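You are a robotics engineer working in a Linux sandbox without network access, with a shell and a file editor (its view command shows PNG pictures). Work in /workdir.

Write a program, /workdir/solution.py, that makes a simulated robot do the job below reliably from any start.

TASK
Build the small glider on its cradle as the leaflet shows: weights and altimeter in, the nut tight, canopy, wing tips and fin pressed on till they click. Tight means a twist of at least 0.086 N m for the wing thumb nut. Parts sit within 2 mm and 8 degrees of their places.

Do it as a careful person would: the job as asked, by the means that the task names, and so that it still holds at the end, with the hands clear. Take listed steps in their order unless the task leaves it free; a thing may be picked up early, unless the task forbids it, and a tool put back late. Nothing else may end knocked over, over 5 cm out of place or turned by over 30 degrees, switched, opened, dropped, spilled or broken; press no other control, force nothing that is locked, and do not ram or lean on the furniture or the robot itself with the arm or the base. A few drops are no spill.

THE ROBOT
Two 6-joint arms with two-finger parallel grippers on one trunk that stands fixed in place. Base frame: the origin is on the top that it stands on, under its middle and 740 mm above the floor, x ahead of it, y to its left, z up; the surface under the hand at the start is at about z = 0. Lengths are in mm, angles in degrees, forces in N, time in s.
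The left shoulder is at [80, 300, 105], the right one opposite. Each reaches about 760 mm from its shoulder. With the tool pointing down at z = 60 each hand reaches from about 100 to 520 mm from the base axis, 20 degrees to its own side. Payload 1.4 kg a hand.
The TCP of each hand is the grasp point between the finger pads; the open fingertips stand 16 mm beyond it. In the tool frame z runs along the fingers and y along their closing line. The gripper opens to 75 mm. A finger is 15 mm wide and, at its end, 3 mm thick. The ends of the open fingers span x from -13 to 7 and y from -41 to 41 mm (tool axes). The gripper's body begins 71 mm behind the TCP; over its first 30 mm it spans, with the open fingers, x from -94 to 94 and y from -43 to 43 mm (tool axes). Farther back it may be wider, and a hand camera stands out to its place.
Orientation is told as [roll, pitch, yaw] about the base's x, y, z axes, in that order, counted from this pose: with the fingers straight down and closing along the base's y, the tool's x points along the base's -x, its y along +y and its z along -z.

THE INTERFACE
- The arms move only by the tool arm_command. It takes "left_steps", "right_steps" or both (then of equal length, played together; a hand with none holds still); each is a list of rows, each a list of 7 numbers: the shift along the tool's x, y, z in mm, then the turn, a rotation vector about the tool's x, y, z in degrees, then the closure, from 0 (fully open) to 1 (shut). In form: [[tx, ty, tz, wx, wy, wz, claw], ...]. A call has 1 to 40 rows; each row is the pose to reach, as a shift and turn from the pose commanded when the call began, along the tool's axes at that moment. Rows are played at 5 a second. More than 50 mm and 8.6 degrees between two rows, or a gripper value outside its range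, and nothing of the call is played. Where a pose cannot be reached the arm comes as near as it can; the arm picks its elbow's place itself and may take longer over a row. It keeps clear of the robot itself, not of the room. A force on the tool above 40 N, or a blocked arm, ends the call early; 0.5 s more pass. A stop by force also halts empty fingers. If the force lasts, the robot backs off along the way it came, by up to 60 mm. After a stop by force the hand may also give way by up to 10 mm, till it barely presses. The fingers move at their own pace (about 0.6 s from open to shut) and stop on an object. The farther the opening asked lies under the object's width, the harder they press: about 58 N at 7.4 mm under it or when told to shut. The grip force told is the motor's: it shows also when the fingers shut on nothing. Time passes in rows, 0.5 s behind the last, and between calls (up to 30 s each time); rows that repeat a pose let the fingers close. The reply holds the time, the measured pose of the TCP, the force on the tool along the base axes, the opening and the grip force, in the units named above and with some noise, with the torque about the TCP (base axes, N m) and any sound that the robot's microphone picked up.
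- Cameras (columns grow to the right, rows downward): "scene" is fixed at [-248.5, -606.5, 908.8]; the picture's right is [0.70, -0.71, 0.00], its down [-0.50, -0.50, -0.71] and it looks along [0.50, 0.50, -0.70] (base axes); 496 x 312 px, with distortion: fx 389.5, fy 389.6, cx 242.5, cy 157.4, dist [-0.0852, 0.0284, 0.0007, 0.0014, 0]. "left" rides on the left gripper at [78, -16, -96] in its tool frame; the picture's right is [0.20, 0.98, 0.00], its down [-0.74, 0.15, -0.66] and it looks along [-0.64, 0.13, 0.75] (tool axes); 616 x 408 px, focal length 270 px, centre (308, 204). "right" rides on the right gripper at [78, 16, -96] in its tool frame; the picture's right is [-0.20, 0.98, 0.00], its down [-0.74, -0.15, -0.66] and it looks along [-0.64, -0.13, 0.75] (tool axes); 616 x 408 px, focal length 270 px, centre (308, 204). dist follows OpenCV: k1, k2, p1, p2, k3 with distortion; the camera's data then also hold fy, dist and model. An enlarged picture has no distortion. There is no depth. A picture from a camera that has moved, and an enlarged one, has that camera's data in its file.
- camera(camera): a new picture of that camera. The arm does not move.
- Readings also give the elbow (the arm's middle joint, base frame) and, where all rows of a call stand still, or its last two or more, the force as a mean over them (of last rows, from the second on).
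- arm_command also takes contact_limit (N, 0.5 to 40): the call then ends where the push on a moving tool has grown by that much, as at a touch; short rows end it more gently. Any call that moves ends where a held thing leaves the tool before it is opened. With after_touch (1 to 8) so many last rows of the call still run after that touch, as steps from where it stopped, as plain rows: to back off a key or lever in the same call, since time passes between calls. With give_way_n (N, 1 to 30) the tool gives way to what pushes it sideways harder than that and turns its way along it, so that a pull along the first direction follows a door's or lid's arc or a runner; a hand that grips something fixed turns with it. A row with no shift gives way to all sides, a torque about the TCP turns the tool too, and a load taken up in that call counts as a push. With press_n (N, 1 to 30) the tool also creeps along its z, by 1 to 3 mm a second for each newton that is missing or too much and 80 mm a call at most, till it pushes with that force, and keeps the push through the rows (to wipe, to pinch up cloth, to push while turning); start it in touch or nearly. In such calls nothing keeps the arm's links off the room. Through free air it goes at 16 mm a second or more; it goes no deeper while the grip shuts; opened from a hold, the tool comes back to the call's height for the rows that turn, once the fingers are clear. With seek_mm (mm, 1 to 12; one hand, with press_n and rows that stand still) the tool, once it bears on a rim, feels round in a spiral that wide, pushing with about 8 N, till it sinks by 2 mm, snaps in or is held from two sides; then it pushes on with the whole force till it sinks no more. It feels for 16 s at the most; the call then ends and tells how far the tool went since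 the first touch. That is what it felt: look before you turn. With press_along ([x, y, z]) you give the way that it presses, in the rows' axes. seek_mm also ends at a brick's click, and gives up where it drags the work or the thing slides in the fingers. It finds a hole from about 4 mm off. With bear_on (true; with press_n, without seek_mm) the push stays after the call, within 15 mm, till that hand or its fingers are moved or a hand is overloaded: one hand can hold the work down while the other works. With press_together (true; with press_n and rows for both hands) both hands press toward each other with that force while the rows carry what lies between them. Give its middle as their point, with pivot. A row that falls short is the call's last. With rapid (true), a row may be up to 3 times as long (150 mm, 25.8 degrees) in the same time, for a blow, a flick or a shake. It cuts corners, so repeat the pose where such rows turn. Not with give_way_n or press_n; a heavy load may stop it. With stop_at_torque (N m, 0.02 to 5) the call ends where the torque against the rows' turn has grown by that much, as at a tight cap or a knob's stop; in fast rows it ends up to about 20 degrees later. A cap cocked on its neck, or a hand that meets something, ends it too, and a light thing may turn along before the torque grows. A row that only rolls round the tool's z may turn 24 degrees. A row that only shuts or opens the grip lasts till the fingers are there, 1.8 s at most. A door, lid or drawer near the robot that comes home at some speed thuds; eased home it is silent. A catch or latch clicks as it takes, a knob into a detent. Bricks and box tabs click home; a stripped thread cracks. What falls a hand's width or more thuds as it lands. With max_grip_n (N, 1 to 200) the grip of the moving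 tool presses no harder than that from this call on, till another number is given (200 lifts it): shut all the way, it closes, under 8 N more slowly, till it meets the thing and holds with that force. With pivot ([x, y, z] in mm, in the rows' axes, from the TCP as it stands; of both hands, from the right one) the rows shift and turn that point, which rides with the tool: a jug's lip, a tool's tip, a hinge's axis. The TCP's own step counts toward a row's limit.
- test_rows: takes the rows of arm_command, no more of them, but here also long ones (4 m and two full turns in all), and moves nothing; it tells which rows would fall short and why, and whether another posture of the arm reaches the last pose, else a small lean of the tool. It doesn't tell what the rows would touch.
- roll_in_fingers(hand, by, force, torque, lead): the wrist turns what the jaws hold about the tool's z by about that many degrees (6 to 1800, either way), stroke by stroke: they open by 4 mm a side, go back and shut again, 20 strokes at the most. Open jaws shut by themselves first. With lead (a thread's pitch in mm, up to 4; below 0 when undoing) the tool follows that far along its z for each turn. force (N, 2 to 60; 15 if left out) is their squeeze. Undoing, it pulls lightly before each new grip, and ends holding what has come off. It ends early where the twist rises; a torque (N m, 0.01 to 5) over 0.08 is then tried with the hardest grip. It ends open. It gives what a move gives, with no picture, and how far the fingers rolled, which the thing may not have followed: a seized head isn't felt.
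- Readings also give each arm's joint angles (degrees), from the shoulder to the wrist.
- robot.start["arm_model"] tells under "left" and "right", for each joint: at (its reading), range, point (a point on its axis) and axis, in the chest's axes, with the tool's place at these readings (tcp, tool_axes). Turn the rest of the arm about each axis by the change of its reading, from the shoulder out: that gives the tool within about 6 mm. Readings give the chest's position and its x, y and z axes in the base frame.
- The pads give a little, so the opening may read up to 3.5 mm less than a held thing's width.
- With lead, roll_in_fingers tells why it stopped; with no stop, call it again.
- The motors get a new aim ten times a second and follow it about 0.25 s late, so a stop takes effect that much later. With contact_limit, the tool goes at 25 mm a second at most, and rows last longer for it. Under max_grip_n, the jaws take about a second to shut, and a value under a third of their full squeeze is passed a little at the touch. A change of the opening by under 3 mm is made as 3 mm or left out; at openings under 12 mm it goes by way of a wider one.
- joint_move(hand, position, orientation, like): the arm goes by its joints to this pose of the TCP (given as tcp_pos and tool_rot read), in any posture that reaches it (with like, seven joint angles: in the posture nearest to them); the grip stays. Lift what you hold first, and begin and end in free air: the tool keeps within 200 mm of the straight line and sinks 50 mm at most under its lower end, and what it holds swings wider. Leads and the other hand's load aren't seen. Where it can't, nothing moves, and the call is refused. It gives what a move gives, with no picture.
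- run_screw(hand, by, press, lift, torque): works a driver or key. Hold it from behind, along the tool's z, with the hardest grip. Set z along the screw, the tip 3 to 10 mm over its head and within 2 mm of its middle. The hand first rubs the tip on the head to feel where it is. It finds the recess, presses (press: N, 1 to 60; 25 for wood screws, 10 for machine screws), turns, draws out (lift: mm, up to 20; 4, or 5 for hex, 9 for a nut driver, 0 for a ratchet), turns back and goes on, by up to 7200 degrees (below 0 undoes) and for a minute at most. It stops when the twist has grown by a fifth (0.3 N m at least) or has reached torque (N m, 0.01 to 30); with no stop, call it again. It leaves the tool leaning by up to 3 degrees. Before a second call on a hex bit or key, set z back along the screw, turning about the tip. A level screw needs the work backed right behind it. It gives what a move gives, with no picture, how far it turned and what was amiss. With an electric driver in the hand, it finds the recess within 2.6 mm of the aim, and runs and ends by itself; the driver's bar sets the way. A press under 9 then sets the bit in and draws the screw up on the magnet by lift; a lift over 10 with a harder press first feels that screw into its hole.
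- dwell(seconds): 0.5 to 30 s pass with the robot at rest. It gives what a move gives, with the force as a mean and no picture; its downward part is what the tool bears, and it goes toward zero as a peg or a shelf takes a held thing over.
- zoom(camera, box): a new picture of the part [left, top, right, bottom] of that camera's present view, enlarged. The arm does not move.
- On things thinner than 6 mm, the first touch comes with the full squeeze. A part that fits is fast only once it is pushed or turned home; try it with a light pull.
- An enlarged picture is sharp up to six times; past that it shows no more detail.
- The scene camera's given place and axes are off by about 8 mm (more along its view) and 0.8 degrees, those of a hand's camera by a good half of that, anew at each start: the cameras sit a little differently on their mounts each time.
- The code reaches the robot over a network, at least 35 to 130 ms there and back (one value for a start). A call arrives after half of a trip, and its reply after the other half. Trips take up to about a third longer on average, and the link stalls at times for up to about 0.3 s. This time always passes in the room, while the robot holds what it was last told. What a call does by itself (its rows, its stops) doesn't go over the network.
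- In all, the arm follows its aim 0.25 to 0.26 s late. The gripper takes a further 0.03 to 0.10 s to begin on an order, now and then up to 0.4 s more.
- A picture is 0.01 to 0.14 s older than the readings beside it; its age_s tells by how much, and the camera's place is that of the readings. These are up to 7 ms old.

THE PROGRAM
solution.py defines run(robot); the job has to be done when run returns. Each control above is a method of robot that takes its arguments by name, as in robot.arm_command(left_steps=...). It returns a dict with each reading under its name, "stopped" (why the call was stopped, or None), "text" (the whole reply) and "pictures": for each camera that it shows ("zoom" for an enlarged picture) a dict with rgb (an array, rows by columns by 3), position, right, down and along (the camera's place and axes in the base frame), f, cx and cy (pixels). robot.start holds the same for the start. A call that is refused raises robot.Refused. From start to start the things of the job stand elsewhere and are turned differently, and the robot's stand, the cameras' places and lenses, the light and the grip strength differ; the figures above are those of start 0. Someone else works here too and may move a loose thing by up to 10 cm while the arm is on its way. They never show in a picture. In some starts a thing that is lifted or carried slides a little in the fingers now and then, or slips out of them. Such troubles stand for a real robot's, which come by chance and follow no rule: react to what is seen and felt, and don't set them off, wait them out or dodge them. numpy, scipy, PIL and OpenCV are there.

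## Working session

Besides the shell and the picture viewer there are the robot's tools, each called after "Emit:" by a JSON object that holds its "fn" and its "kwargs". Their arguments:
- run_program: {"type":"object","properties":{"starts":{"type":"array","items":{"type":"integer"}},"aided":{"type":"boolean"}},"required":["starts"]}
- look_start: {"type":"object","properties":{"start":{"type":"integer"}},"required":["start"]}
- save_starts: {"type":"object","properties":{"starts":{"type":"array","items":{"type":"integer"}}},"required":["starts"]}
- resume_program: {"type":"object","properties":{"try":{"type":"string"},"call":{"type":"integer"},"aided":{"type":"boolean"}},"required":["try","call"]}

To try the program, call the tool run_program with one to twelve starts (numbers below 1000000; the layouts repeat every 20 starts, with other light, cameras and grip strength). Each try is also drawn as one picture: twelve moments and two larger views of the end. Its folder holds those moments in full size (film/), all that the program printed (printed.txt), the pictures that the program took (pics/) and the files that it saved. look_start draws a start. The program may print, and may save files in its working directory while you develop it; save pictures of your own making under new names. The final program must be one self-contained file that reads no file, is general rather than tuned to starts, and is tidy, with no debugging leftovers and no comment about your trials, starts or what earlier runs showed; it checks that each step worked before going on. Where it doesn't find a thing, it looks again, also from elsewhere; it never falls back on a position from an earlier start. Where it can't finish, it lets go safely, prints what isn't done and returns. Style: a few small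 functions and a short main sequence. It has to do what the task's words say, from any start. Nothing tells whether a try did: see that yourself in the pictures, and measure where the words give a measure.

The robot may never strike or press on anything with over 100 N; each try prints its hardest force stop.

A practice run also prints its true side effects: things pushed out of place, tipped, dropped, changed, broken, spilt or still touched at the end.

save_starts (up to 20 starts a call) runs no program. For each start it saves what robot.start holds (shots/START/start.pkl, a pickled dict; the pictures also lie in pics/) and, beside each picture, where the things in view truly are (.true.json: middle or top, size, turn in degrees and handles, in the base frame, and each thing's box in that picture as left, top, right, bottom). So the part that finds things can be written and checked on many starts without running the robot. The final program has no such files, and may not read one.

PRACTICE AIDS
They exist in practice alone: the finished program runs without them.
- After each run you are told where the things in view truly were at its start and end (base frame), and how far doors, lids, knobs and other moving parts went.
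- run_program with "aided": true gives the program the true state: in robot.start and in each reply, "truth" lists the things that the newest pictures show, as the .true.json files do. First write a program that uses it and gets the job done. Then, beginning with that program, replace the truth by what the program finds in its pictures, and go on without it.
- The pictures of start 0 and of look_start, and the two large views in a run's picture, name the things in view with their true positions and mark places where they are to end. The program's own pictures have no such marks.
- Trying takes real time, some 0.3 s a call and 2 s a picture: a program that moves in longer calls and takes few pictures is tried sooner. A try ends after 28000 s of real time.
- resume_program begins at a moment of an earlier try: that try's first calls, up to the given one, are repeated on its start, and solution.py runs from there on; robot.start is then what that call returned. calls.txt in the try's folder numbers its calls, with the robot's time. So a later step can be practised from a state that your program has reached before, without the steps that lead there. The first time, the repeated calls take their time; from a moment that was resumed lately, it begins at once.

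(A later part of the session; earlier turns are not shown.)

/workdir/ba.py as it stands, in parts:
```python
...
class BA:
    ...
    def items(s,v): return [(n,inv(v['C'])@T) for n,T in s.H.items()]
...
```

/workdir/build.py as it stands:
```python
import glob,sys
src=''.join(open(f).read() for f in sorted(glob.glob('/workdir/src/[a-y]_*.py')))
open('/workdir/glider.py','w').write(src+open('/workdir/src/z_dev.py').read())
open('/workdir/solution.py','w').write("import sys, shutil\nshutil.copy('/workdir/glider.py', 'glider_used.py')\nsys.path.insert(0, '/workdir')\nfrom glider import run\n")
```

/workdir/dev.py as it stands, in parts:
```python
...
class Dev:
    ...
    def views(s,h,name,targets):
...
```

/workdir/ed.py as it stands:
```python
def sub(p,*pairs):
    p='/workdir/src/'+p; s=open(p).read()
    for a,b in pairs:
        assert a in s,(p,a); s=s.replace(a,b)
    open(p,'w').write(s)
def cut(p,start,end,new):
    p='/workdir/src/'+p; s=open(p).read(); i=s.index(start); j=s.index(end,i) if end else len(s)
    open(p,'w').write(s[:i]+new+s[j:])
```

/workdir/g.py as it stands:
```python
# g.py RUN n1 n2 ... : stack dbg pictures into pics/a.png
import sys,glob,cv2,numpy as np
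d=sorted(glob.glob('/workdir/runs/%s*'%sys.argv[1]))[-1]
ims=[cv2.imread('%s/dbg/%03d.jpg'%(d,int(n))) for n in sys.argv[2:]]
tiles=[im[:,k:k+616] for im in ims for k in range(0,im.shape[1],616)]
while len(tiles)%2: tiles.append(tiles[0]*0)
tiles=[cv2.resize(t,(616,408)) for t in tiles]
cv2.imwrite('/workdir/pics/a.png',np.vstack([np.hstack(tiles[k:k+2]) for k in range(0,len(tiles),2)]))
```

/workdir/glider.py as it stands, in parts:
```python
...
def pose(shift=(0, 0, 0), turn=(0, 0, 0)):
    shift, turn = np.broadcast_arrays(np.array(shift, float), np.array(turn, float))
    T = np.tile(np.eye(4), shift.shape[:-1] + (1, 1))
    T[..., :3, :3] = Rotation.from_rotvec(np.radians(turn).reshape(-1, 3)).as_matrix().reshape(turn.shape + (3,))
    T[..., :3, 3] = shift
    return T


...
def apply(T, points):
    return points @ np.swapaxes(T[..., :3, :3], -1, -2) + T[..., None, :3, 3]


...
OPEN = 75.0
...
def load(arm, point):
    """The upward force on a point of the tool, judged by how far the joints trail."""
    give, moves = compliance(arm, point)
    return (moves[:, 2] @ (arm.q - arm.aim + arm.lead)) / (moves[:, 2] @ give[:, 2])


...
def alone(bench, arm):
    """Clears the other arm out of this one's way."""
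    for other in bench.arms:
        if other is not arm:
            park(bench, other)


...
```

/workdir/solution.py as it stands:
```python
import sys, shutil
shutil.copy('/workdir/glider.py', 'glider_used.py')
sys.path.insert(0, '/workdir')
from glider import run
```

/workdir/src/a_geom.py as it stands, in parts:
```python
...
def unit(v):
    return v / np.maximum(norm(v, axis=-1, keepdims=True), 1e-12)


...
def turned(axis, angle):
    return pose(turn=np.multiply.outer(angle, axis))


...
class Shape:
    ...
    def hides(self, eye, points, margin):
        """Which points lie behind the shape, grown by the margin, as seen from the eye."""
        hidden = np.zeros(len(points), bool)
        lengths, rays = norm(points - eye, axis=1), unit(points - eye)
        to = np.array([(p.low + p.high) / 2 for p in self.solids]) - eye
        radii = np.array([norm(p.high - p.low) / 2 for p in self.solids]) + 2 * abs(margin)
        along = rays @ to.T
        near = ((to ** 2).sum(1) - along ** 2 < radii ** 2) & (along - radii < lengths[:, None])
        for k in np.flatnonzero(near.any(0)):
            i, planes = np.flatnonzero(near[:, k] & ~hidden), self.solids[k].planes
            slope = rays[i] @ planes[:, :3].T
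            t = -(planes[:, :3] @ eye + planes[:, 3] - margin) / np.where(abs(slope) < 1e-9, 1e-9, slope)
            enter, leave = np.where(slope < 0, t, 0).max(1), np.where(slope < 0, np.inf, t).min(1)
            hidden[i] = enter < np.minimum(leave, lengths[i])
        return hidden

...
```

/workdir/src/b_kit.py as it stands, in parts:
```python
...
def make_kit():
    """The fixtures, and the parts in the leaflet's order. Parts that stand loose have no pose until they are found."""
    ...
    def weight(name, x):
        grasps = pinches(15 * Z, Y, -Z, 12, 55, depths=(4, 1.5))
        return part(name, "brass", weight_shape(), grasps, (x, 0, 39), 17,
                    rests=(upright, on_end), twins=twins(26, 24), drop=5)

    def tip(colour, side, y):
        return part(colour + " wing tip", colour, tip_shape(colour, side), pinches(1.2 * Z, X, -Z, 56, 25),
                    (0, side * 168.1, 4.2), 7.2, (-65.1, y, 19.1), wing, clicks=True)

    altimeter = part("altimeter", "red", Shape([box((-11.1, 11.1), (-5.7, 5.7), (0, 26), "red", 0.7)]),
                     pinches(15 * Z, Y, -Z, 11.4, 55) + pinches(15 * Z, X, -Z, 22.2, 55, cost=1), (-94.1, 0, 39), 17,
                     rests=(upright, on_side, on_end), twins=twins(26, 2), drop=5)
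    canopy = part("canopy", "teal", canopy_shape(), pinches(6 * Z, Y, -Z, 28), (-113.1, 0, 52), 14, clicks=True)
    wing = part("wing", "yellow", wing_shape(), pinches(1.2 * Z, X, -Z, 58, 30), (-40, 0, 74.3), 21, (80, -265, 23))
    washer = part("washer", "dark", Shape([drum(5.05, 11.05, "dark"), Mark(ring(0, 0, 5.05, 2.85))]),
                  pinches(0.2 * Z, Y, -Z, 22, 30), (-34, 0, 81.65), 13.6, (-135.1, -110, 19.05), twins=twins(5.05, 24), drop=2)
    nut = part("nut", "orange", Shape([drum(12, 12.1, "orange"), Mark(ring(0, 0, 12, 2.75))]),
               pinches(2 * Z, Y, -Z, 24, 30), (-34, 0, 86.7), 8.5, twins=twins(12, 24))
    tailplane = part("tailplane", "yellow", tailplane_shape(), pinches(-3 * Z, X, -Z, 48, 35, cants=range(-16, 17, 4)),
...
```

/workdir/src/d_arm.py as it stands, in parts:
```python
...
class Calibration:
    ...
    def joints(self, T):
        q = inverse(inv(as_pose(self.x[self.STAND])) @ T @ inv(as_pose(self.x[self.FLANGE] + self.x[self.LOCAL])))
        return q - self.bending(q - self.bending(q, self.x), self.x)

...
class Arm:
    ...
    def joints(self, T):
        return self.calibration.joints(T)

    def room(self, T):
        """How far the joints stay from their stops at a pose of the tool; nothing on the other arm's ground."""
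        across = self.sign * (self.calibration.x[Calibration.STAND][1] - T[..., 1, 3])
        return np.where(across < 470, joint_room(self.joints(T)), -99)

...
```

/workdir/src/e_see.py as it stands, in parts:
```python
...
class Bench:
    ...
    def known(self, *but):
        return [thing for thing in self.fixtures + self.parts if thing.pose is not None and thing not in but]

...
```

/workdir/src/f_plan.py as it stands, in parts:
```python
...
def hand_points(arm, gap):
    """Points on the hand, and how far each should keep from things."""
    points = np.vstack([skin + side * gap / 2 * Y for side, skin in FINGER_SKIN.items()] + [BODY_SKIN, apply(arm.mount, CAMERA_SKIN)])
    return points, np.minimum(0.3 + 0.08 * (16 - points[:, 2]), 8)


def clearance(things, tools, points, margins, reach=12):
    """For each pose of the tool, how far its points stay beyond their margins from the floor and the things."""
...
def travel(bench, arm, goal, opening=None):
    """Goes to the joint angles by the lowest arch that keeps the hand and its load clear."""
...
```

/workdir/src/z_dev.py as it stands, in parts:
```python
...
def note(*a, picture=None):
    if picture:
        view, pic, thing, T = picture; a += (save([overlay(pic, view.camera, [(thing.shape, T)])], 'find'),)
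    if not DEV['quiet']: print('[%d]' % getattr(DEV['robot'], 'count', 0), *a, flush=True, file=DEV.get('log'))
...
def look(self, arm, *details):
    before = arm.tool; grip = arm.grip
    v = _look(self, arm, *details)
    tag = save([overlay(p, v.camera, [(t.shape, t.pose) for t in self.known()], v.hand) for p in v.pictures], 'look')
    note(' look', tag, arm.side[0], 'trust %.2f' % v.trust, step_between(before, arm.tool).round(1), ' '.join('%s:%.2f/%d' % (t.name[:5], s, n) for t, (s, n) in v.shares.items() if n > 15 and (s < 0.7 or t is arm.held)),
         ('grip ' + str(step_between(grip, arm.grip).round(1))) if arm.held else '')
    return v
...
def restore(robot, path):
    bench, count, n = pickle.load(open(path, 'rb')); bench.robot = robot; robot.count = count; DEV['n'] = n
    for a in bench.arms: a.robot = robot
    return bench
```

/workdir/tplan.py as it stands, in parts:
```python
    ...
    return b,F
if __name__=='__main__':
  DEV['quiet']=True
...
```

```bash
cd /workdir; cat runs/015*/log.txt | cut -c1-200
```

```text
[9]  look #1 l trust 0.93 [ 24.9 -21.2   1.9   1.5  -2.3   1. ]  
[9] travel left 1 0.0
[19]  look #2 r trust 0.94 [ 26.7 -28.   -0.5  -3.    0.1  -0.8]  
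[19] travel right 1 0.0
[20] CHECKPOINT ready
[20] travel left 1 0.0
[22]  look #3 l trust 0.94 [ 0.3  4.3 -1.8  0.5 -0.3  0.1]  
[23] find front weight [[0.91, 0.91, 1.0], [0.65, 0.65, 0.92], [0.49, 0.49, 0.74]] [-213.9   41.2    0.     0.     0.     0.9] #4
[24] find rear weight [[0.0, 0.0, 0.0], [0.0, 0.0, 0.0], [0.0, 0.0, 0.0]] [-235.9 -385.     5.9  -46.7   80.9   46.7] #5
[25] find rear weight [[0.92, 0.92, 1.0], [0.92, 0.92, 1.0], [0.7, 0.7, 1.0]] [-10.7 289.    9.   -0.   -0.   -0.8] #6
[26] find altimeter [[0.82, 0.82, 1.0], [0.74, 0.74, 1.0], [0.77, 0.77, 1.0], [0.39, 0.39, 1.0]] [-65.5 266.1   8.9   0.   -0.   67.6] #7
[27] find canopy [[0.4, 0.4, 0.0], [0.31, 0.31, 1.0], [0.22, 0.22, 1.0], [0.11, 0.11, 0.0]] [-135.4   73.     8.7    0.     0.   156. ] #8
[27] travel left 1 0.2
[29]  look #9 l trust 0.91 [ 0.8  0.6 -1.1 -0.1 -0.   0.2]  
[30] find front weight [[1.34, 0.95, 1.0], [0.86, 0.61, 0.94], [0.57, 0.43, 0.75]] [-213.9   41.     0.    -0.    -0.    -1.8] #10
[30] travel left 1 0.0
[32]  look #11 l trust 0.92 [ 1.1 -0.5 -0.2 -0.2  0.4 -0.4]  
[33] find rear weight [[1.39, 0.96, 1.0], [0.64, 0.64, 1.0], [0.63, 0.63, 1.0]] [-11.1 289.    9.   -0.    0.    0.8] #12
[33] travel left 1 7.2
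[35]  look #13 l trust 0.94 [ 0.1  0.5  0.3 -0.  -0.   0.2]  
[36] find altimeter [[1.28, 0.97, 1.0], [0.85, 0.69, 1.0], [0.74, 0.55, 1.0], [0.7, 0.6, 1.0]] [-66.  266.    8.8   0.   -0.1  68. ] #14
[36] travel left 1 0.0
[37] travel right 1 0.0
[40]  look #15 r trust 0.93 [-0.6 -6.5 -2.  -0.5  0.2 -0.2]  
[40] travel right 1 0.0
[42]  look #16 r trust 0.93 [-0.  -0.4 -0.  -0.  -0.   0.3]  
[43] find canopy [[0.91, 0.91, 1.0], [0.43, 0.43, 0.0], [0.35, 0.35, 0.0], [0.34, 0.34, 0.0]] [-137.1   78.     8.7   -0.    -0.   -18.9] #17
[44] find nut [[0.69, 0.69, 1.0]] [ -16.  -305.     8.9   -0.    -0.     5.2] #18
[44] travel right 1 0.0
[46]  look #19 r trust 0.93 [ 0.9 -1.2 -0.6  0.1  0.1 -0.2]  
[47] find canopy [[0.78, 0.38, 0.0], [0.7, 0.36, 1.0], [0.55, 0.26, 0.0], [0.35, 0.17, 0.0]] [-139.2   70.2    8.7    0.     0.   144. ] #20
[47] travel right 1 15.9
[49]  look #21 r trust 0.94 [ 0.6 -1.3 -0.8 -0.1  0.  -0. ]  
[50] find canopy [[1.27, 0.84, 1.0], [0.85, 0.47, 1.0], [0.51, 0.25, 0.0], [0.35, 0.17, 0.0]] [-137.9   73.4    8.7   -0.    -0.   154.5] #22
[50] travel right 2 0.0
[52]  look #23 r trust 0.91 [ 1.8  4.7 -1.1  0.1  0.4  0.5] nut:0.69/35 
[53] find nut [[1.05, 0.71, 1.0]] [ -15.8 -305.1    8.9   -0.    -0.     2.7] #24
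[53] CHECKPOINT survey
[53] plan front weight 0.3 0.0 0.0 0.3
[53] travel right 4 0.0
[56]  look #25 r trust 0.94 [ 0.7 -1.6 -1.1 -0.3 -0.3 -0.3]  
[56]    hover 0 [ 0.31 10.12 -0.1   8.08 -2.29  0.04] above 24.6 lead [0. 0. 0. 0. 0. 0.]
[57]    hover 1 [-0.52 -0.06 -0.03  0.16  0.02 -0.05] above -2.2 lead [ 0.02 -0.36  0.14 -0.12 -0.05  0.05]
[59]  look #26 r trust 0.93 [-0.7 -0.2 -0.9 -0.1  0.1  0.1]  
[59]    hover 0 [ 0.26 -0.   -0.03  0.14 -0.05 -0.38] above -3.1 lead [ 0.02 -0.36  0.14 -0.12 -0.05  0.05]
[60]    hover 1 [-0.38  0.7  -0.03 -0.07  0.1  -0.06] above -3.0 lead [ 0.06 -0.56  0.01 -0.04 -0.08  0.13]
[61]    sink above 10.9 push 2.7 [ -0.8  -1.7 -10.9  -2.1   0.8  -0.1] [-0.1  0.4  0.6]
[62]    sink above 3.5 push 2.0 [-0.1  1.5 -3.5 -0.1  0.2  0.1] [-0.3 -1.8 -1. ]
[63]    sink above 1.5 push 3.3 [-1.2 -0.  -1.5 -0.4  0.4  0.1] [-0.2 -0.3  0.6]
[64]    sink above -0.9 push 3.3 [-1.3  0.1  0.9 -0.2  0.6  0.1] [-0.3 -1.1  0.8]
[65] gap 10.4 12.0
[68]  look #27 r trust 0.91 [ 0.7 -0.6 -0.3 -0.  -0.  -0.2] front:1.00/72 grip [ 0.3 -0.   0.2 -0.2 -0.  -0. ]
[68] CHECKPOINT held0_0
[68] travel right 2 -0.1
[71]  look #28 r trust 0.94 [-2.8 -0.1 -0.  -0.2  0.3  0.3] front:0.92/56 grip [ 0.  -0.1  0.1  0.2  0.1 -0. ]
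[71]    hover 0 [ 7.24  2.41 -0.1   5.41 -4.87 -0.92] above 20.3 lead [ 0.06 -0.56  0.01 -0.04 -0.08  0.13]
[72]    hover 1 [ 0.85 -0.74 -0.02  0.36 -0.22 -0.06] above 1.0 lead [-0.1  -0.66  0.29 -0.32 -0.13  0.  ]
[74]  look #29 r trust 0.95 [ 0.1  0.1 -0.5  0.   0.1 -0. ] front:0.88/66 grip [ 0.1 -0.   0.1  0.1  0.3 -0. ]
[74]    hover 0 [ 0.89 -0.99 -0.02  0.18 -0.57 -0.08] above 0.4 lead [-0.1  -0.66  0.29 -0.32 -0.13  0.  ]
[75]    hover 1 [ 1.09 -0.37 -0.01 -0.22  0.18 -0.17] above -1.6 lead [-0.22 -0.6   0.06 -0.13 -0.12 -0.02]
[76]    hover 2 [ 0.24  1.3  -0.01 -0.04  0.03  0.03] above -0.9 lead [-0.14 -0.48 -0.13 -0.09 -0.12  0.05]
[77]    hover 3 [-1.11  0.24 -0.02 -0.02 -0.08  0.24] above 1.4 lead [ 0.01 -0.31 -0.06 -0.11 -0.07  0.05]
[78]    hover 4 [ 0.19  0.08 -0.02  0.02 -0.04  0.23] above 0.5 lead [ 0.01 -0.17 -0.08 -0.13 -0.07 -0.09]
[80]  look #30 r trust 0.95 [ 1.1 -0.7 -0.4  0.   0.  -0.3] front:0.93/67 grip [-0. -0. -0.  0.  0. -0.]
[80]    hover 0 [-0.93  0.78 -0.02 -0.08 -0.07  0.5 ] above 0.2 lead [ 0.01 -0.17 -0.08 -0.13 -0.07 -0.09]
[81]    hover 1 [-0.15 -0.34 -0.02 -0.13  0.03 -0.05] above 0.6 lead [ 0.02 -0.   -0.11 -0.06 -0.03 -0.05]
[82]    sink above 10.5 push 0.7 [  0.2   0.4 -10.5   0.1  -0.2  -0.1] [-0.8 -0.5 -0.4]
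[83]    sink above 5.8 push 1.5 [-0.4  0.3 -5.8  0.   0.1  0. ] [ 0.8  1.3 -0.1]
[84]    sink above 1.4 push 2.7 [-0.8  1.3 -1.4  0.2  0.1  0.2] [-0.4 -0.8  0.2]
[85]    sink above 0.9 push 3.7 [-0.5  1.3 -0.9  0.2  0.2  0. ] [-0.1  0.7  3.4]
[86]    sink above 0.7 push 4.6 [-0.7  1.4 -0.7  0.2  0.2  0.1] [0.1 0.3 3.5]
[88]  look #31 r trust 0.96 [-0.1  0.7  0.1  0.1  0.   0. ]  grip [0. 0. 0. 0. 0. 0.]
[88] insert 0 above seat 5.5 [ 0.41 -0.46  5.49 -0.19 -0.23 -0.13]
[88] CHECKPOINT in0
[93]  look #32 r trust 0.96 [ 0.1  0.3 -1.2 -0.  -0.1  0. ]  
[93] seated [-0.4   0.12  2.39  0.18 -0.21  0.06]
[93] CHECKPOINT done0
[93] plan rear weight 0.5 0.0 0.2 0.4
[93] travel right 1 0.0
[94] travel left 1 0.0
[97]  look #33 l trust 0.94 [ 0.4  1.2 -0.1 -0.4 -0.3  0.1] altim:0.64/22 
[97]    hover 0 [ 6.27 -3.61  0.   -1.67 -8.02 -0.5 ] above 26.0 lead [0. 0. 0. 0. 0. 0.]
[98]    hover 1 [-0.49 -0.05 -0.    0.09 -0.64  0.1 ] above 0.8 lead [-0.09 -0.36  0.45 -0.45 -0.15 -0.14]
[100]  look #34 l trust 0.95 [-0.1 -0.4 -0.3 -0.1  0.  -0.1]  
[100]    hover 0 [-0.72  0.46  0.    0.2  -0.54 -0.01] above 0.4 lead [-0.09 -0.36  0.45 -0.45 -0.15 -0.14]
[101]    sink above 8.4 push 2.3 [-1.7  0.6 -8.4  0.7  1.6  0. ] [-0.9  0.   0.5]
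[102]    sink above 2.2 push 2.3 [ 0.6 -0.  -2.2  0.3  0.3 -0. ] [-0.9  0.   0. ]
[103]    sink above -1.0 push 2.2 [ 2.4 -0.5  1.   0.1 -0.1  0. ] [-0.6  0.4  0.8]
[104] gap 10.6 12.0
[107]  look #35 l trust 0.91 [ 0.8  0.3 -0.   0.1 -0.1 -0.1] rear :1.00/76 grip [-0.  -0.1 -0.3  0.8 -0.6 -0.2]
[107] CHECKPOINT held1_0
[107] travel left 6 0.0
[110]  look #36 l trust 0.96 [-0.1  0.6  0.   0.3  0.3  0.1] rear :1.00/63 nut:0.59/16 grip [ 0.1  0.   0.   0.   0.3 -0. ]
[110]    hover 0 [ 0.24 -2.06 -0.   -4.16 -3.25  0.12] above 22.1 lead [-0.09 -0.36  0.45 -0.45 -0.15 -0.14]
[111]    hover 1 [ 0.03 -0.34 -0.   -0.    0.07 -0.19] above -3.8 lead [-0.09 -0.69  0.36 -0.42 -0.1  -0.02]
[112]    hover 2 [ 0.97  0.17 -0.    0.25  0.21 -0.04] above -2.9 lead [ 0.01 -0.69 -0.04 -0.11 -0.05  0.1 ]
[114]  look #37 l trust 0.94 [-0.4  0.1 -0.5  0.1 -0.  -0.1] rear :0.96/69 grip [ 0.1  0.  -0.2  0.1  0.  -0. ]
[114]    hover 0 [ 1.52 -0.13 -0.    0.24  0.12  0.04] above -3.0 lead [ 0.01 -0.69 -0.04 -0.11 -0.05  0.1 ]
[115]    hover 1 [-0.52 -0.14 -0.    0.01  0.11  0.1 ] above -0.0 lead [-0.01 -0.66 -0.09 -0.04 -0.01  0.01]
[116]    hover 2 [ 0.24 -0.93 -0.    0.05 -0.03 -0.1 ] above -0.6 lead [-0.04 -0.55 -0.32  0.05 -0.03  0.04]
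[117]    hover 3 [ 0.92 -0.23 -0.   -0.11  0.05  0.1 ] above 1.0 lead [ 0.05 -0.41 -0.37  0.02  0.03  0.06]
[118]    hover 4 [-0.86  1.04 -0.    0.08  0.07  0.07] above 3.0 lead [ 0.03 -0.23 -0.19  0.03  0.04  0.01]
[119]    hover 5 [ 0.54 -0.12 -0.    0.08 -0.01 -0.08] above 0.1 lead [ 0.06 -0.12 -0.34  0.11  0.02  0.08]
[122]  look #38 l trust 0.95 [-0.2 -0.3  0.4 -0.1 -0.1 -0.1] rear :0.99/60 grip [-0.2 -0.1  0.1  0.1 -0.3 -0.1]
[122]    hover 0 [ 0.85 -0.5  -0.   -0.04  0.09  0.27] above 1.6 lead [ 0.06 -0.01 -0.34 -0.02 -0.02 -0.03]
[123]    hover 1 [-0.43 -0.14 -0.   -0.04  0.05  0.16] above 2.5 lead [ 0.04  0.23 -0.3  -0.03  0.   -0.14]
[124]    hover 2 [-0.96  0.56 -0.    0.14  0.08 -0.22] above 1.9 lead [-0.01  0.4  -0.27  0.05  0.01 -0.06]
[125]    hover 3 [-0.04  1.12 -0.    0.18  0.02  0.06] above 0.5 lead [ 0.02  0.41 -0.22  0.13 -0.04 -0.07]
[126]    hover 4 [-0.09 -0.6  -0.    0.1   0.05 -0.18] above -1.4 lead [-0.02  0.42 -0.44  0.26 -0.03  0.01]
[127]    hover 5 [-0.07 -1.39 -0.   -0.39 -0.15 -0.12] above 0.6 lead [-0.06  0.35 -0.27 -0.05  0.01  0.03]
[129]    sink above 12.4 push 1.4 [ -0.4   1.6 -12.4   0.3   0.2  -0. ] [ 0.2 -0.5  0.2]
[130]    sink above 5.5 push 1.2 [ 0.4  0.  -5.5 -0.3 -0.2  0.1] [ 0.4 -1.4  0.4]
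[131]    sink above 0.1 push 1.8 [ 0.6  0.4 -0.1 -0.1 -0.1 -0. ] [ 0.1 -0.3  0.9]
[133]  look #39 l trust 0.95 [ 0.8  0.6  0.3 -0.  -0.   0. ]  grip [0. 0. 0. 0. 0. 0.]
[133] insert 0 above seat 5.3 [ 0.25 -0.13  5.27  0.18  0.09  0.19]
[133] CHECKPOINT in1
[138]  look #40 l trust 0.96 [ 0.   0.1 -0.6  0.1 -0.1 -0. ]  
[138] seated [-0.55  0.37  3.15 -0.07 -0.75 -0.04]
[138] CHECKPOINT done1
[138] plan altimeter 0.5 0.0 0.2 0.4
[138] travel left 2 0.0
[141]  look #41 l trust 0.94 [-0.3 -0.7  0.2 -0.2 -0.1 -0. ]  
[141]    hover 0 [ 5.92 -1.37  0.   -3.85 -9.36  0.45] above 22.7 lead [-0.05  0.31 -0.14 -0.17 -0.03  0.04]
[142]    hover 1 [-1.58  1.21  0.   -0.12 -0.56  0.27] above -0.5 lead [-0.01 -0.47  0.41 -0.52 -0.09 -0.1 ]
[144]  look #42 l trust 0.94 [ 0.3 -0.  -0.3 -0.1  0.1  0.1]  
[144]    hover 0 [-1.94  1.16  0.   -0.01 -0.49  0.42] above -0.8 lead [-0.01 -0.47  0.41 -0.52 -0.09 -0.1 ]
[145]    hover 1 [ 0.24 -0.34  0.   -0.12  0.32 -0.07] above -1.0 lead [ 0.05 -0.47  0.22 -0.35  0.05  0.01]
[146]    sink above 9.0 push 2.3 [-2.1  0.2 -9.   0.8  2.4 -0.1] [-1.3  0.2  1.4]
[147]    sink above 2.6 push 2.2 [ 1.3 -0.1 -2.6  0.3  0.5 -0. ] [-0.4  1.  -0.5]
[148]    sink above 0.4 push 2.9 [ 1.2  0.1 -0.4  0.4  0.2 -0.1] [-0.4  0.2  0.3]
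[149] gap 10.9 11.4
[152]  look #43 l trust 0.93 [ 1.  -0.3 -0.3 -0.  -0.1 -0.1] altim:0.99/127 grip [ 0.4  0.5 -0.1 -0.1 -0.3 -1.1]
[152] CHECKPOINT held2_0
[152] travel left 5 0.0
[156]  look #44 l trust 0.96 [ 0.1  0.6  0.3 -0.1  0.3  0.1] altim:0.99/122 grip [ 0.1  0.  -0.1  0.2 -0.1 -0.3]
[156]    hover 0 [ 1.95 -2.57 -0.   -3.26 -2.95 -0.37] above 23.8 lead [ 0.05 -0.47  0.22 -0.35  0.05  0.01]
[157]    hover 1 [-0.79  0.74 -0.   -0.08 -0.06 -0.34] above -3.4 lead [ 0.02 -1.09  0.58 -0.57  0.06  0.19]
[158]    hover 2 [ 0.5   0.04 -0.    0.3   0.07  0.08] above 0.8 lead [ 0.03 -0.73  0.2  -0.25 -0.01  0.15]
[160]  look #45 l trust 0.96 [-0.6 -0.7 -0.1  0.1  0.  -0.2] altim:0.99/118 grip [ 0.2  0.  -0.  -0.1  0.  -0.4]
[160]    hover 0 [ 1.45  0.65 -0.    0.21 -0.02 -0.2 ] above 0.9 lead [ 0.03 -0.73  0.2  -0.25 -0.01  0.15]
[161]    hover 1 [-0.37  0.04 -0.    0.18  0.17 -0.  ] above 1.6 lead [ 0.01 -0.4  -0.02 -0.02  0.02  0.14]
[163]  look #46 l trust 0.96 [-0.2 -0.3  0.3 -0.   0.1  0. ] altim:1.00/118 grip [ 0.   0.  -0.1 -0.1  0.  -0.1]
[163]    hover 0 [-0.04  0.29 -0.    0.04 -0.01 -0.11] above 2.0 lead [ 0.01 -0.4  -0.02 -0.02  0.02  0.14]
[164]    sink above 15.5 push 2.5 [ -0.5   1.  -15.5   0.6   0.4  -0. ] [-1.1  0.1  0.1]
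[165]    sink above 11.5 push 3.4 [ -0.2   0.  -11.5   0.2   0.3   0. ] [-0.4  0.2  0.9]
[166]    sink above 4.7 push 3.6 [ 0.6 -0.8 -4.7 -0.1  0.1 -0.1] [0.7 0.2 1. ]
[167]    sink above -0.3 push 4.0 [ 0.5 -0.5  0.3 -0.1  0.1 -0. ] [ 0.5 -0.7  1.8]
[169]  look #47 l trust 0.95 [0.3 0.4 0.4 0.  0.  0.2] altim:1.00/29 grip [-0.  -0.  -0.   0.2  0.1 -0.1]
[169] insert 0 above seat 5.2 [ 0.12  0.44  5.21 -0.25  0.07  0.47]
[169] CHECKPOINT in2
[174]  look #48 l trust 0.96 [ 0.4  0.6 -0.3 -0.  -0.  -0. ]  
[174] seated [-0.05  0.05  2.37  0.01 -0.13 -1.41]
[174] CHECKPOINT done2
```

```bash
cd /workdir; python g.py 015 17 20 22 24 30 46 48
```

```text
(no output)
```

View /workdir/pics/a.png

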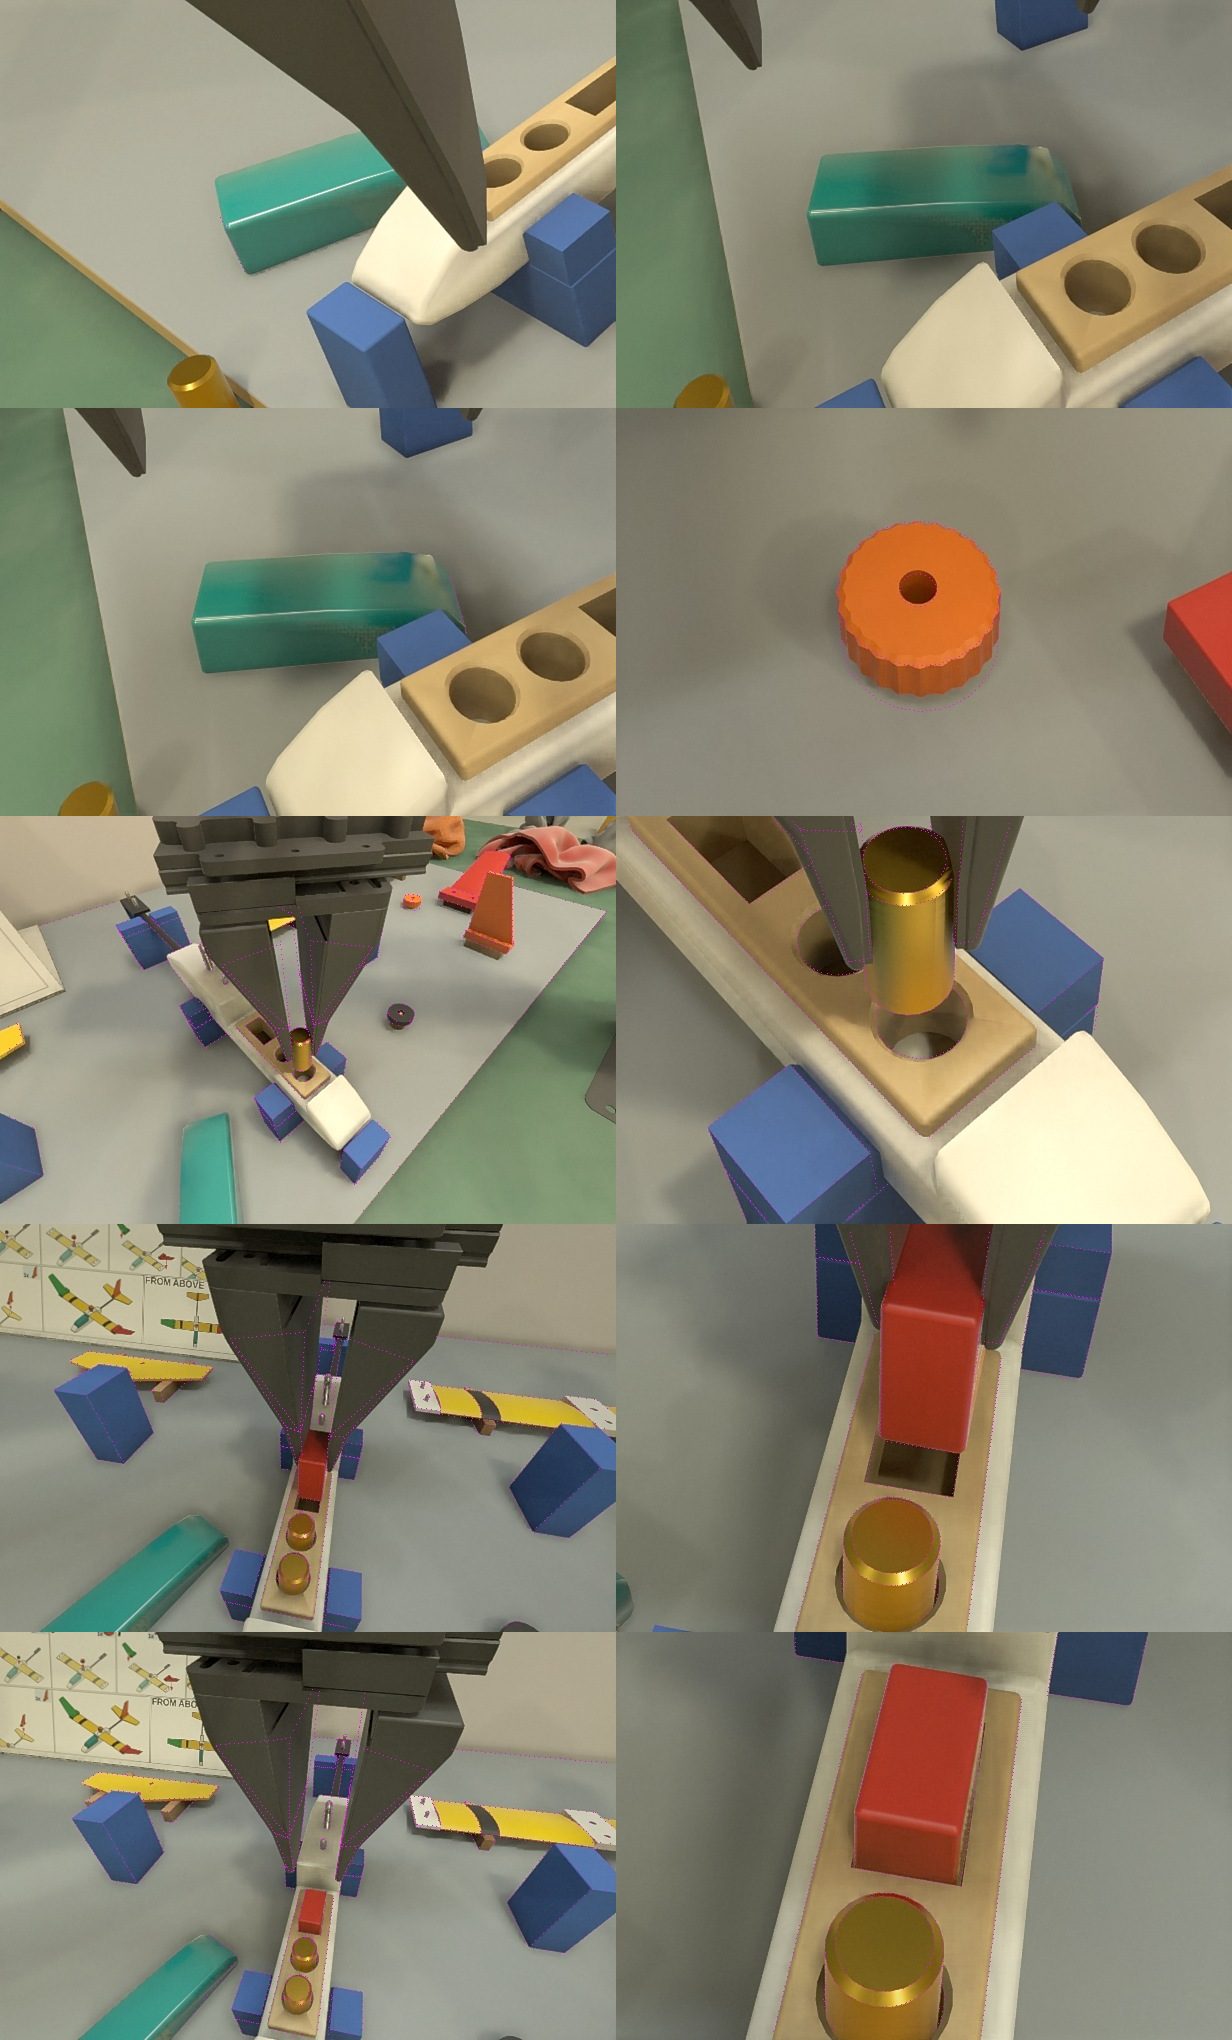

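```bash
cd /workdir; python - <<'E'
from ed import *
sub('a_geom.py',("""            t = -(planes[:, :3] @ eye + planes[:, 3] - margin) /""","""            growth = margin - 0.45 * self.solids[k].fillet
            t = -(planes[:, :3] @ eye + planes[:, 3] - growth) /"""))
sub('b_kit.py',("(x, 0, 39), 17","(x, 0, 40), 16"),("(-94.1, 0, 39), 17","(-94.1, 0, 40), 16"))
E
cat >> src/z_dev.py <<'E'
def refresh(bench):
    fixtures, parts = make_kit()
    for old, new in zip(bench.fixtures[:3] + bench.parts, fixtures + parts):
        for k, v in vars(new).items():
            if k not in ('pose', 'slack', 'carrier', 'sighting', 'done') or k not in vars(old): setattr(old, k, v)
    return bench
def resume(robot, run, name):
    import glob
    return refresh(restore(robot, glob.glob('/workdir/runs/%s*/cp_%s.pkl' % (run, name))[0]))
E
cp src/i_main.py old/i_main_v1.py
cat > src/i_main.py <<'E'
def run(robot):
    bench = resume(robot, '015', 'done2'); out = []
    for thing, dist in ((bench.parts[3], 200), (bench.parts[6], 170)):
        for arm in bench.arms:
            for az in range(0, 360, 45):
                for el in (25, 55):
                    ray = np.r_[np.cos(np.radians(el)) * np.array([np.cos(np.radians(az)), np.sin(np.radians(az))]), -np.sin(np.radians(el))]
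                    best = None
                    for lean in range(-75, 30, 5):
                        for dy in range(-30, 31, 10):
                            T = turned(Z, az + dy) @ turned(Y, lean + 180)
                            T[:3, 3] = thing.middle - dist * ray - T[:3, :3] @ arm.mount[:3, 3]
                            loc = T[:3, :3].T @ ray; off = norm(loc - unit(np.array([-0.3, 0.08 * arm.sign, 0.95])))
                            if off < 0.35 and arm.room(T) > 5 and (best is None or off < best[0]) and clearance(bench.known(), T[None], *hand_points(arm, OPEN), 25)[0] > 15: best = off, T
                    if best and (az + el) % 2 == (el > 40) * 0 + (az + el) % 2 and sum(v[0] == thing.name and v[1] == (az, el) for v in out) == 0:
                        alone(bench, arm); travel(bench, arm, arm.joints(best[1]), OPEN)
                        v = bench.look(arm, (thing.middle, norm(thing.shape.high - thing.shape.low) * 0.9 + 10))
                        out.append((thing.name, (az, el), v.camera, v.pictures[1].rgb, v.pictures[1].f, v.pictures[1].centre, thing.pose, v.trust)); note(thing.name, az, el)
    pickle.dump(out, open('views.pkl', 'wb'))
E
python build.py
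```

```text
(no output)
```

Emit:
{"fn": "resume_program", "kwargs": {"try": "runs/015_start0", "call": 174}}

```text
start 0: the program ran to its end; ended at 345 s after 73 calls; force stops 0; side effects: none; picture: runs/016_start0/film.png
truly, at the start (base frame, mm): brass nose weight middle [149.0, -9.0, 13.0], turned 120.0 degrees; brass nose weight middle [352.0, 239.0, 22.0], turned 31.0 degrees; altimeter middle [297.0, 216.0, 22.0], turned 158.0 degrees; yellow wing middle [443.0, -315.0, 29.0], turned -90.0 degrees; black wing washer middle [228.0, -160.0, 22.0], turned -90.0 degrees; tailplane middle [423.0, 170.0, 25.0], turned -90.0 degrees; teal canopy middle [225.0, 24.0, 20.0], turned 65.0 degrees; wing thumb nut middle [347.0, -355.0, 16.0], turned 64.0 degrees; green wing tip middle [298.0, 322.0, 38.0], turned -90.0 degrees; red wing tip middle [298.0, -437.0, 38.0], turned -90.0 degrees; orange fin middle [231.0, -320.0, 53.0], turned -90.0 degrees; small glider leaflet middle [589.0, 265.0, 142.0], turned -90.0 degrees; white fuselage middle [363.0, -50.0, 65.0], turned -90.0 degrees; glider rigging board middle [423.0, -20.0, 37.0], turned -90.0 degrees; orange t-shirt middle [522.0, -640.0, 35.0], its own corners (two of the hem, then the upper outer ends) [[441.0, -635.0, 2.0], [517.0, -617.0, 1.0], [538.0, -738.0, 1.0], [461.0, -567.0, 3.0]], the middle of its top edge [614.0, -693.0, 2.0], 17% lying open; red terry cloth middle [277.0, -647.0, 20.0], its own corners [[267.0, -621.0, 3.0], [381.0, -622.0, 3.0], [390.0, -650.0, 3.0], [195.0, -580.0, 3.0]], 26% lying open
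truly, at the end (base frame, mm): brass nose weight middle [226.0, -50.0, 53.0], turned 63.0 degrees; brass nose weight middle [244.0, -50.0, 53.0], turned 77.0 degrees; altimeter middle [269.0, -50.0, 53.0], turned -91.0 degrees; yellow wing middle [443.0, -315.0, 29.0], turned -90.0 degrees; tailplane middle [423.0, 170.0, 25.0], turned -90.0 degrees; teal canopy middle [225.0, 24.0, 20.0], turned 65.0 degrees; wing thumb nut middle [347.0, -355.0, 16.0], turned 64.0 degrees; green wing tip middle [298.0, 322.0, 38.0], turned -90.0 degrees; red wing tip middle [298.0, -437.0, 38.0], turned -90.0 degrees; orange fin middle [231.0, -320.0, 53.0], turned -90.0 degrees; red terry cloth middle [277.0, -647.0, 20.0], its own corners [[267.0, -621.0, 3.0], [381.0, -622.0, 3.0], [390.0, -650.0, 3.0], [195.0, -580.0, 3.0]], 26% lying open; white fuselage middle [363.0, -50.0, 65.0], turned -90.0 degrees; orange t-shirt middle [522.0, -640.0, 35.0], its own corners (two of the hem, then the upper outer ends) [[441.0, -635.0, 2.0], [517.0, -617.0, 1.0], [538.0, -738.0, 1.0], [461.0, -567.0, 3.0]], the middle of its top edge [614.0, -693.0, 2.0], 17% lying open; glider rigging board middle [423.0, -20.0, 37.0], turned -90.0 degrees; small glider leaflet middle [589.0, 265.0, 142.0], turned -90.0 degrees
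real 81 s, cpu 11 s
```

```bash
cd /workdir; ls runs | tail -2; grep -v travel runs/016*/log.txt | cut -c1-150
```

```text
015_start0
016_start0
[177]  look #49 l trust 0.89 [ 0.2 -0.3  0.3  0.   0.1  0.2]  
[177] canopy 0 55
[180]  look #50 l trust 0.83 [-0.7 -0.9 -0.2  0.  -0.1 -0.4] canop:0.57/326 
[180] canopy 45 55
[184]  look #51 l trust 0.90 [-0.8 -1.4  1.4 -0.2 -0.  -0. ]  
[184] canopy 180 55
[187]  look #52 l trust 0.90 [-0.3  0.1 -0.9  0.1  0.   0. ]  
[187] canopy 225 25
[190]  look #53 l trust 0.82 [ 1.3  0.6  0.4 -0.2 -0.1  0.3]  
[190] canopy 225 55
[193]  look #54 l trust 0.86 [-0.2 -1.1  0.3  0.1 -0.  -0.3] canop:0.66/259 
[193] canopy 270 25
[196]  look #55 l trust 0.85 [ 1.2  0.5  0.2  0.  -0.1  0.2] canop:0.67/324 
[196] canopy 270 55
[199]  look #56 l trust 0.92 [ 0.3 -0.8 -0.4  0.1  0.   0. ]  
[199] canopy 315 25
[202]  look #57 l trust 0.92 [-0.4 -0.8 -0.1 -0.1 -0.2 -0.2]  
[202] canopy 315 55
[206]  look #58 r trust 0.79 [-1.6 -0.7 -1.2  0.2  0.4 -0.1] canop:0.47/232 
[206] canopy 45 25
[209]  look #59 r trust 0.92 [-0.6 -0.7 -0.4  0.2  0.1  0.5] canop:0.60/92 
[209] canopy 90 25
[212]  look #60 r trust 0.80 [ 1.5 -1.9  0.  -0.  -0.1 -0.2] canop:0.64/345 
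[212] canopy 90 55
[215]  look #61 r trust 0.95 [ 0.5 -1.1 -1.5 -0.1  0.   0.4]  
[215] canopy 135 25
[218]  look #62 r trust 0.92 [ 1.9 -1.3 -0.5  0.  -0.1 -0.3]  
[218] canopy 135 55
[222]  look #63 r trust 0.70 [ 0.  -0.8 -0.5 -0.3 -0.1  0.1] wing:0.66/226 nut:0.58/261 
[222] nut 0 25
[225]  look #64 r trust 0.80 [ 0.3 -1.6 -1.2  0.1  0.1 -0.4] nut:0.65/291 
[225] nut 0 55
[228]  look #65 r trust 0.84 [-1.2 -1.8 -1.8 -0.1  0.   0.3]  
[228] nut 45 25
[231]  look #66 r trust 0.78 [ 0.4 -1.4 -0.6 -0.1 -0.2 -0.2] nut:0.67/287 
[231] nut 45 55
[234]  look #67 r trust 0.84 [ 1.  -1.8 -0.1 -0.1 -0.3 -0. ] nut:0.66/285 
[234] nut 90 55
[238]  look #68 r trust 0.79 [ 1.1  0.7 -1.3  0.2  0.1  0.3] nut:0.66/287 
[238] nut 225 55
[241]  look #69 r trust 0.81 [ 0.6 -0.8 -0.9  0.1 -0.2 -0.4] nut:0.67/284 
[241] nut 270 55
[244]  look #70 r trust 0.76 [-0.7  1.2 -1.3  0.3 -0.1  0.1] nut:0.60/270 
[244] nut 315 25
[247]  look #71 r trust 0.76 [ 0.5  0.8 -0.1 -0.1  0.   0.4] nut:0.65/284 
[247] nut 315 55
```

```bash
cd /workdir; cat > t.py <<'E'
from glider import *
V=pickle.load(open('runs/016_start0/views.pkl','rb'))
def rect(v,T,origin,eu,ev,ur,vr,s=6):
    name,_,cam,rgb,f,c,_,_=v
    u,w=np.meshgrid(np.arange(*ur,1/s),np.arange(*vr,1/s)[::-1]); P=origin+u[...,None]*eu+w[...,None]*ev
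    p=apply(inv(cam)@T,P.reshape(-1,3)); uv=(p[:,:2]/p[:,2:]*f+c).reshape(*u.shape,2).astype(np.float32)
    im=cv2.remap(rgb,uv,None,cv2.INTER_CUBIC); im=(255*(im/255.)**.7).astype(np.uint8)
    for k in range(-100,100,5):
        x=int((k-ur[0])*s); y=int((vr[1]-k)*s)-1
        if 0<=x<im.shape[1]: im[::4,x]=(255,0,0) if k%10==0 else (255,255,255); k%10 or cv2.putText(im,str(k),(x-8,10),0,.35,(0,0,0))
        if 0<=y<im.shape[0]: im[y,::4]=(255,0,0) if k%10==0 else (255,255,255); k%10 or cv2.putText(im,str(k),(0,y),0,.35,(0,0,0))
    return im
if __name__=='__main__':
    T=pose((-138,74,9))@turned(Z,155); d={(v[0],v[1]):v for v in V}
    a=rect(d['canopy',(270,25)],T,-14*Y,X,Z,(-50,50),(-5,35)); b=rect(d['canopy',(225,25)],T,-14*Y,X,Z,(-50,50),(-5,35))
    c=rect(d['canopy',(225,55)],T,22*Z,X,Y,(-50,50),(-20,20)); e=rect(d['canopy',(315,55)],T,0*Z,X,Y,(-50,50),(-20,20))
    N=pose((-16,-305,9))
    n1=rect(d['nut',(0,25)],N,0*Z,Y,Z,(-25,25),(-7.5,22.5),12); n2=rect(d['nut',(315,55)],N,13*Z,X,Y,(-25,25),(-15,15),12)
    raw=[cv2.resize(d['canopy',k][3][::-1,::-1],(600,398)) for k in ((315,25),(0,55))]
    cv2.imwrite('pics/a.png',np.vstack([np.hstack([a,b]),np.hstack([c,e]),np.hstack([n1,n2]),np.hstack(raw)])[...,::-1])
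E
python t.py
```

```text
(no output)
```

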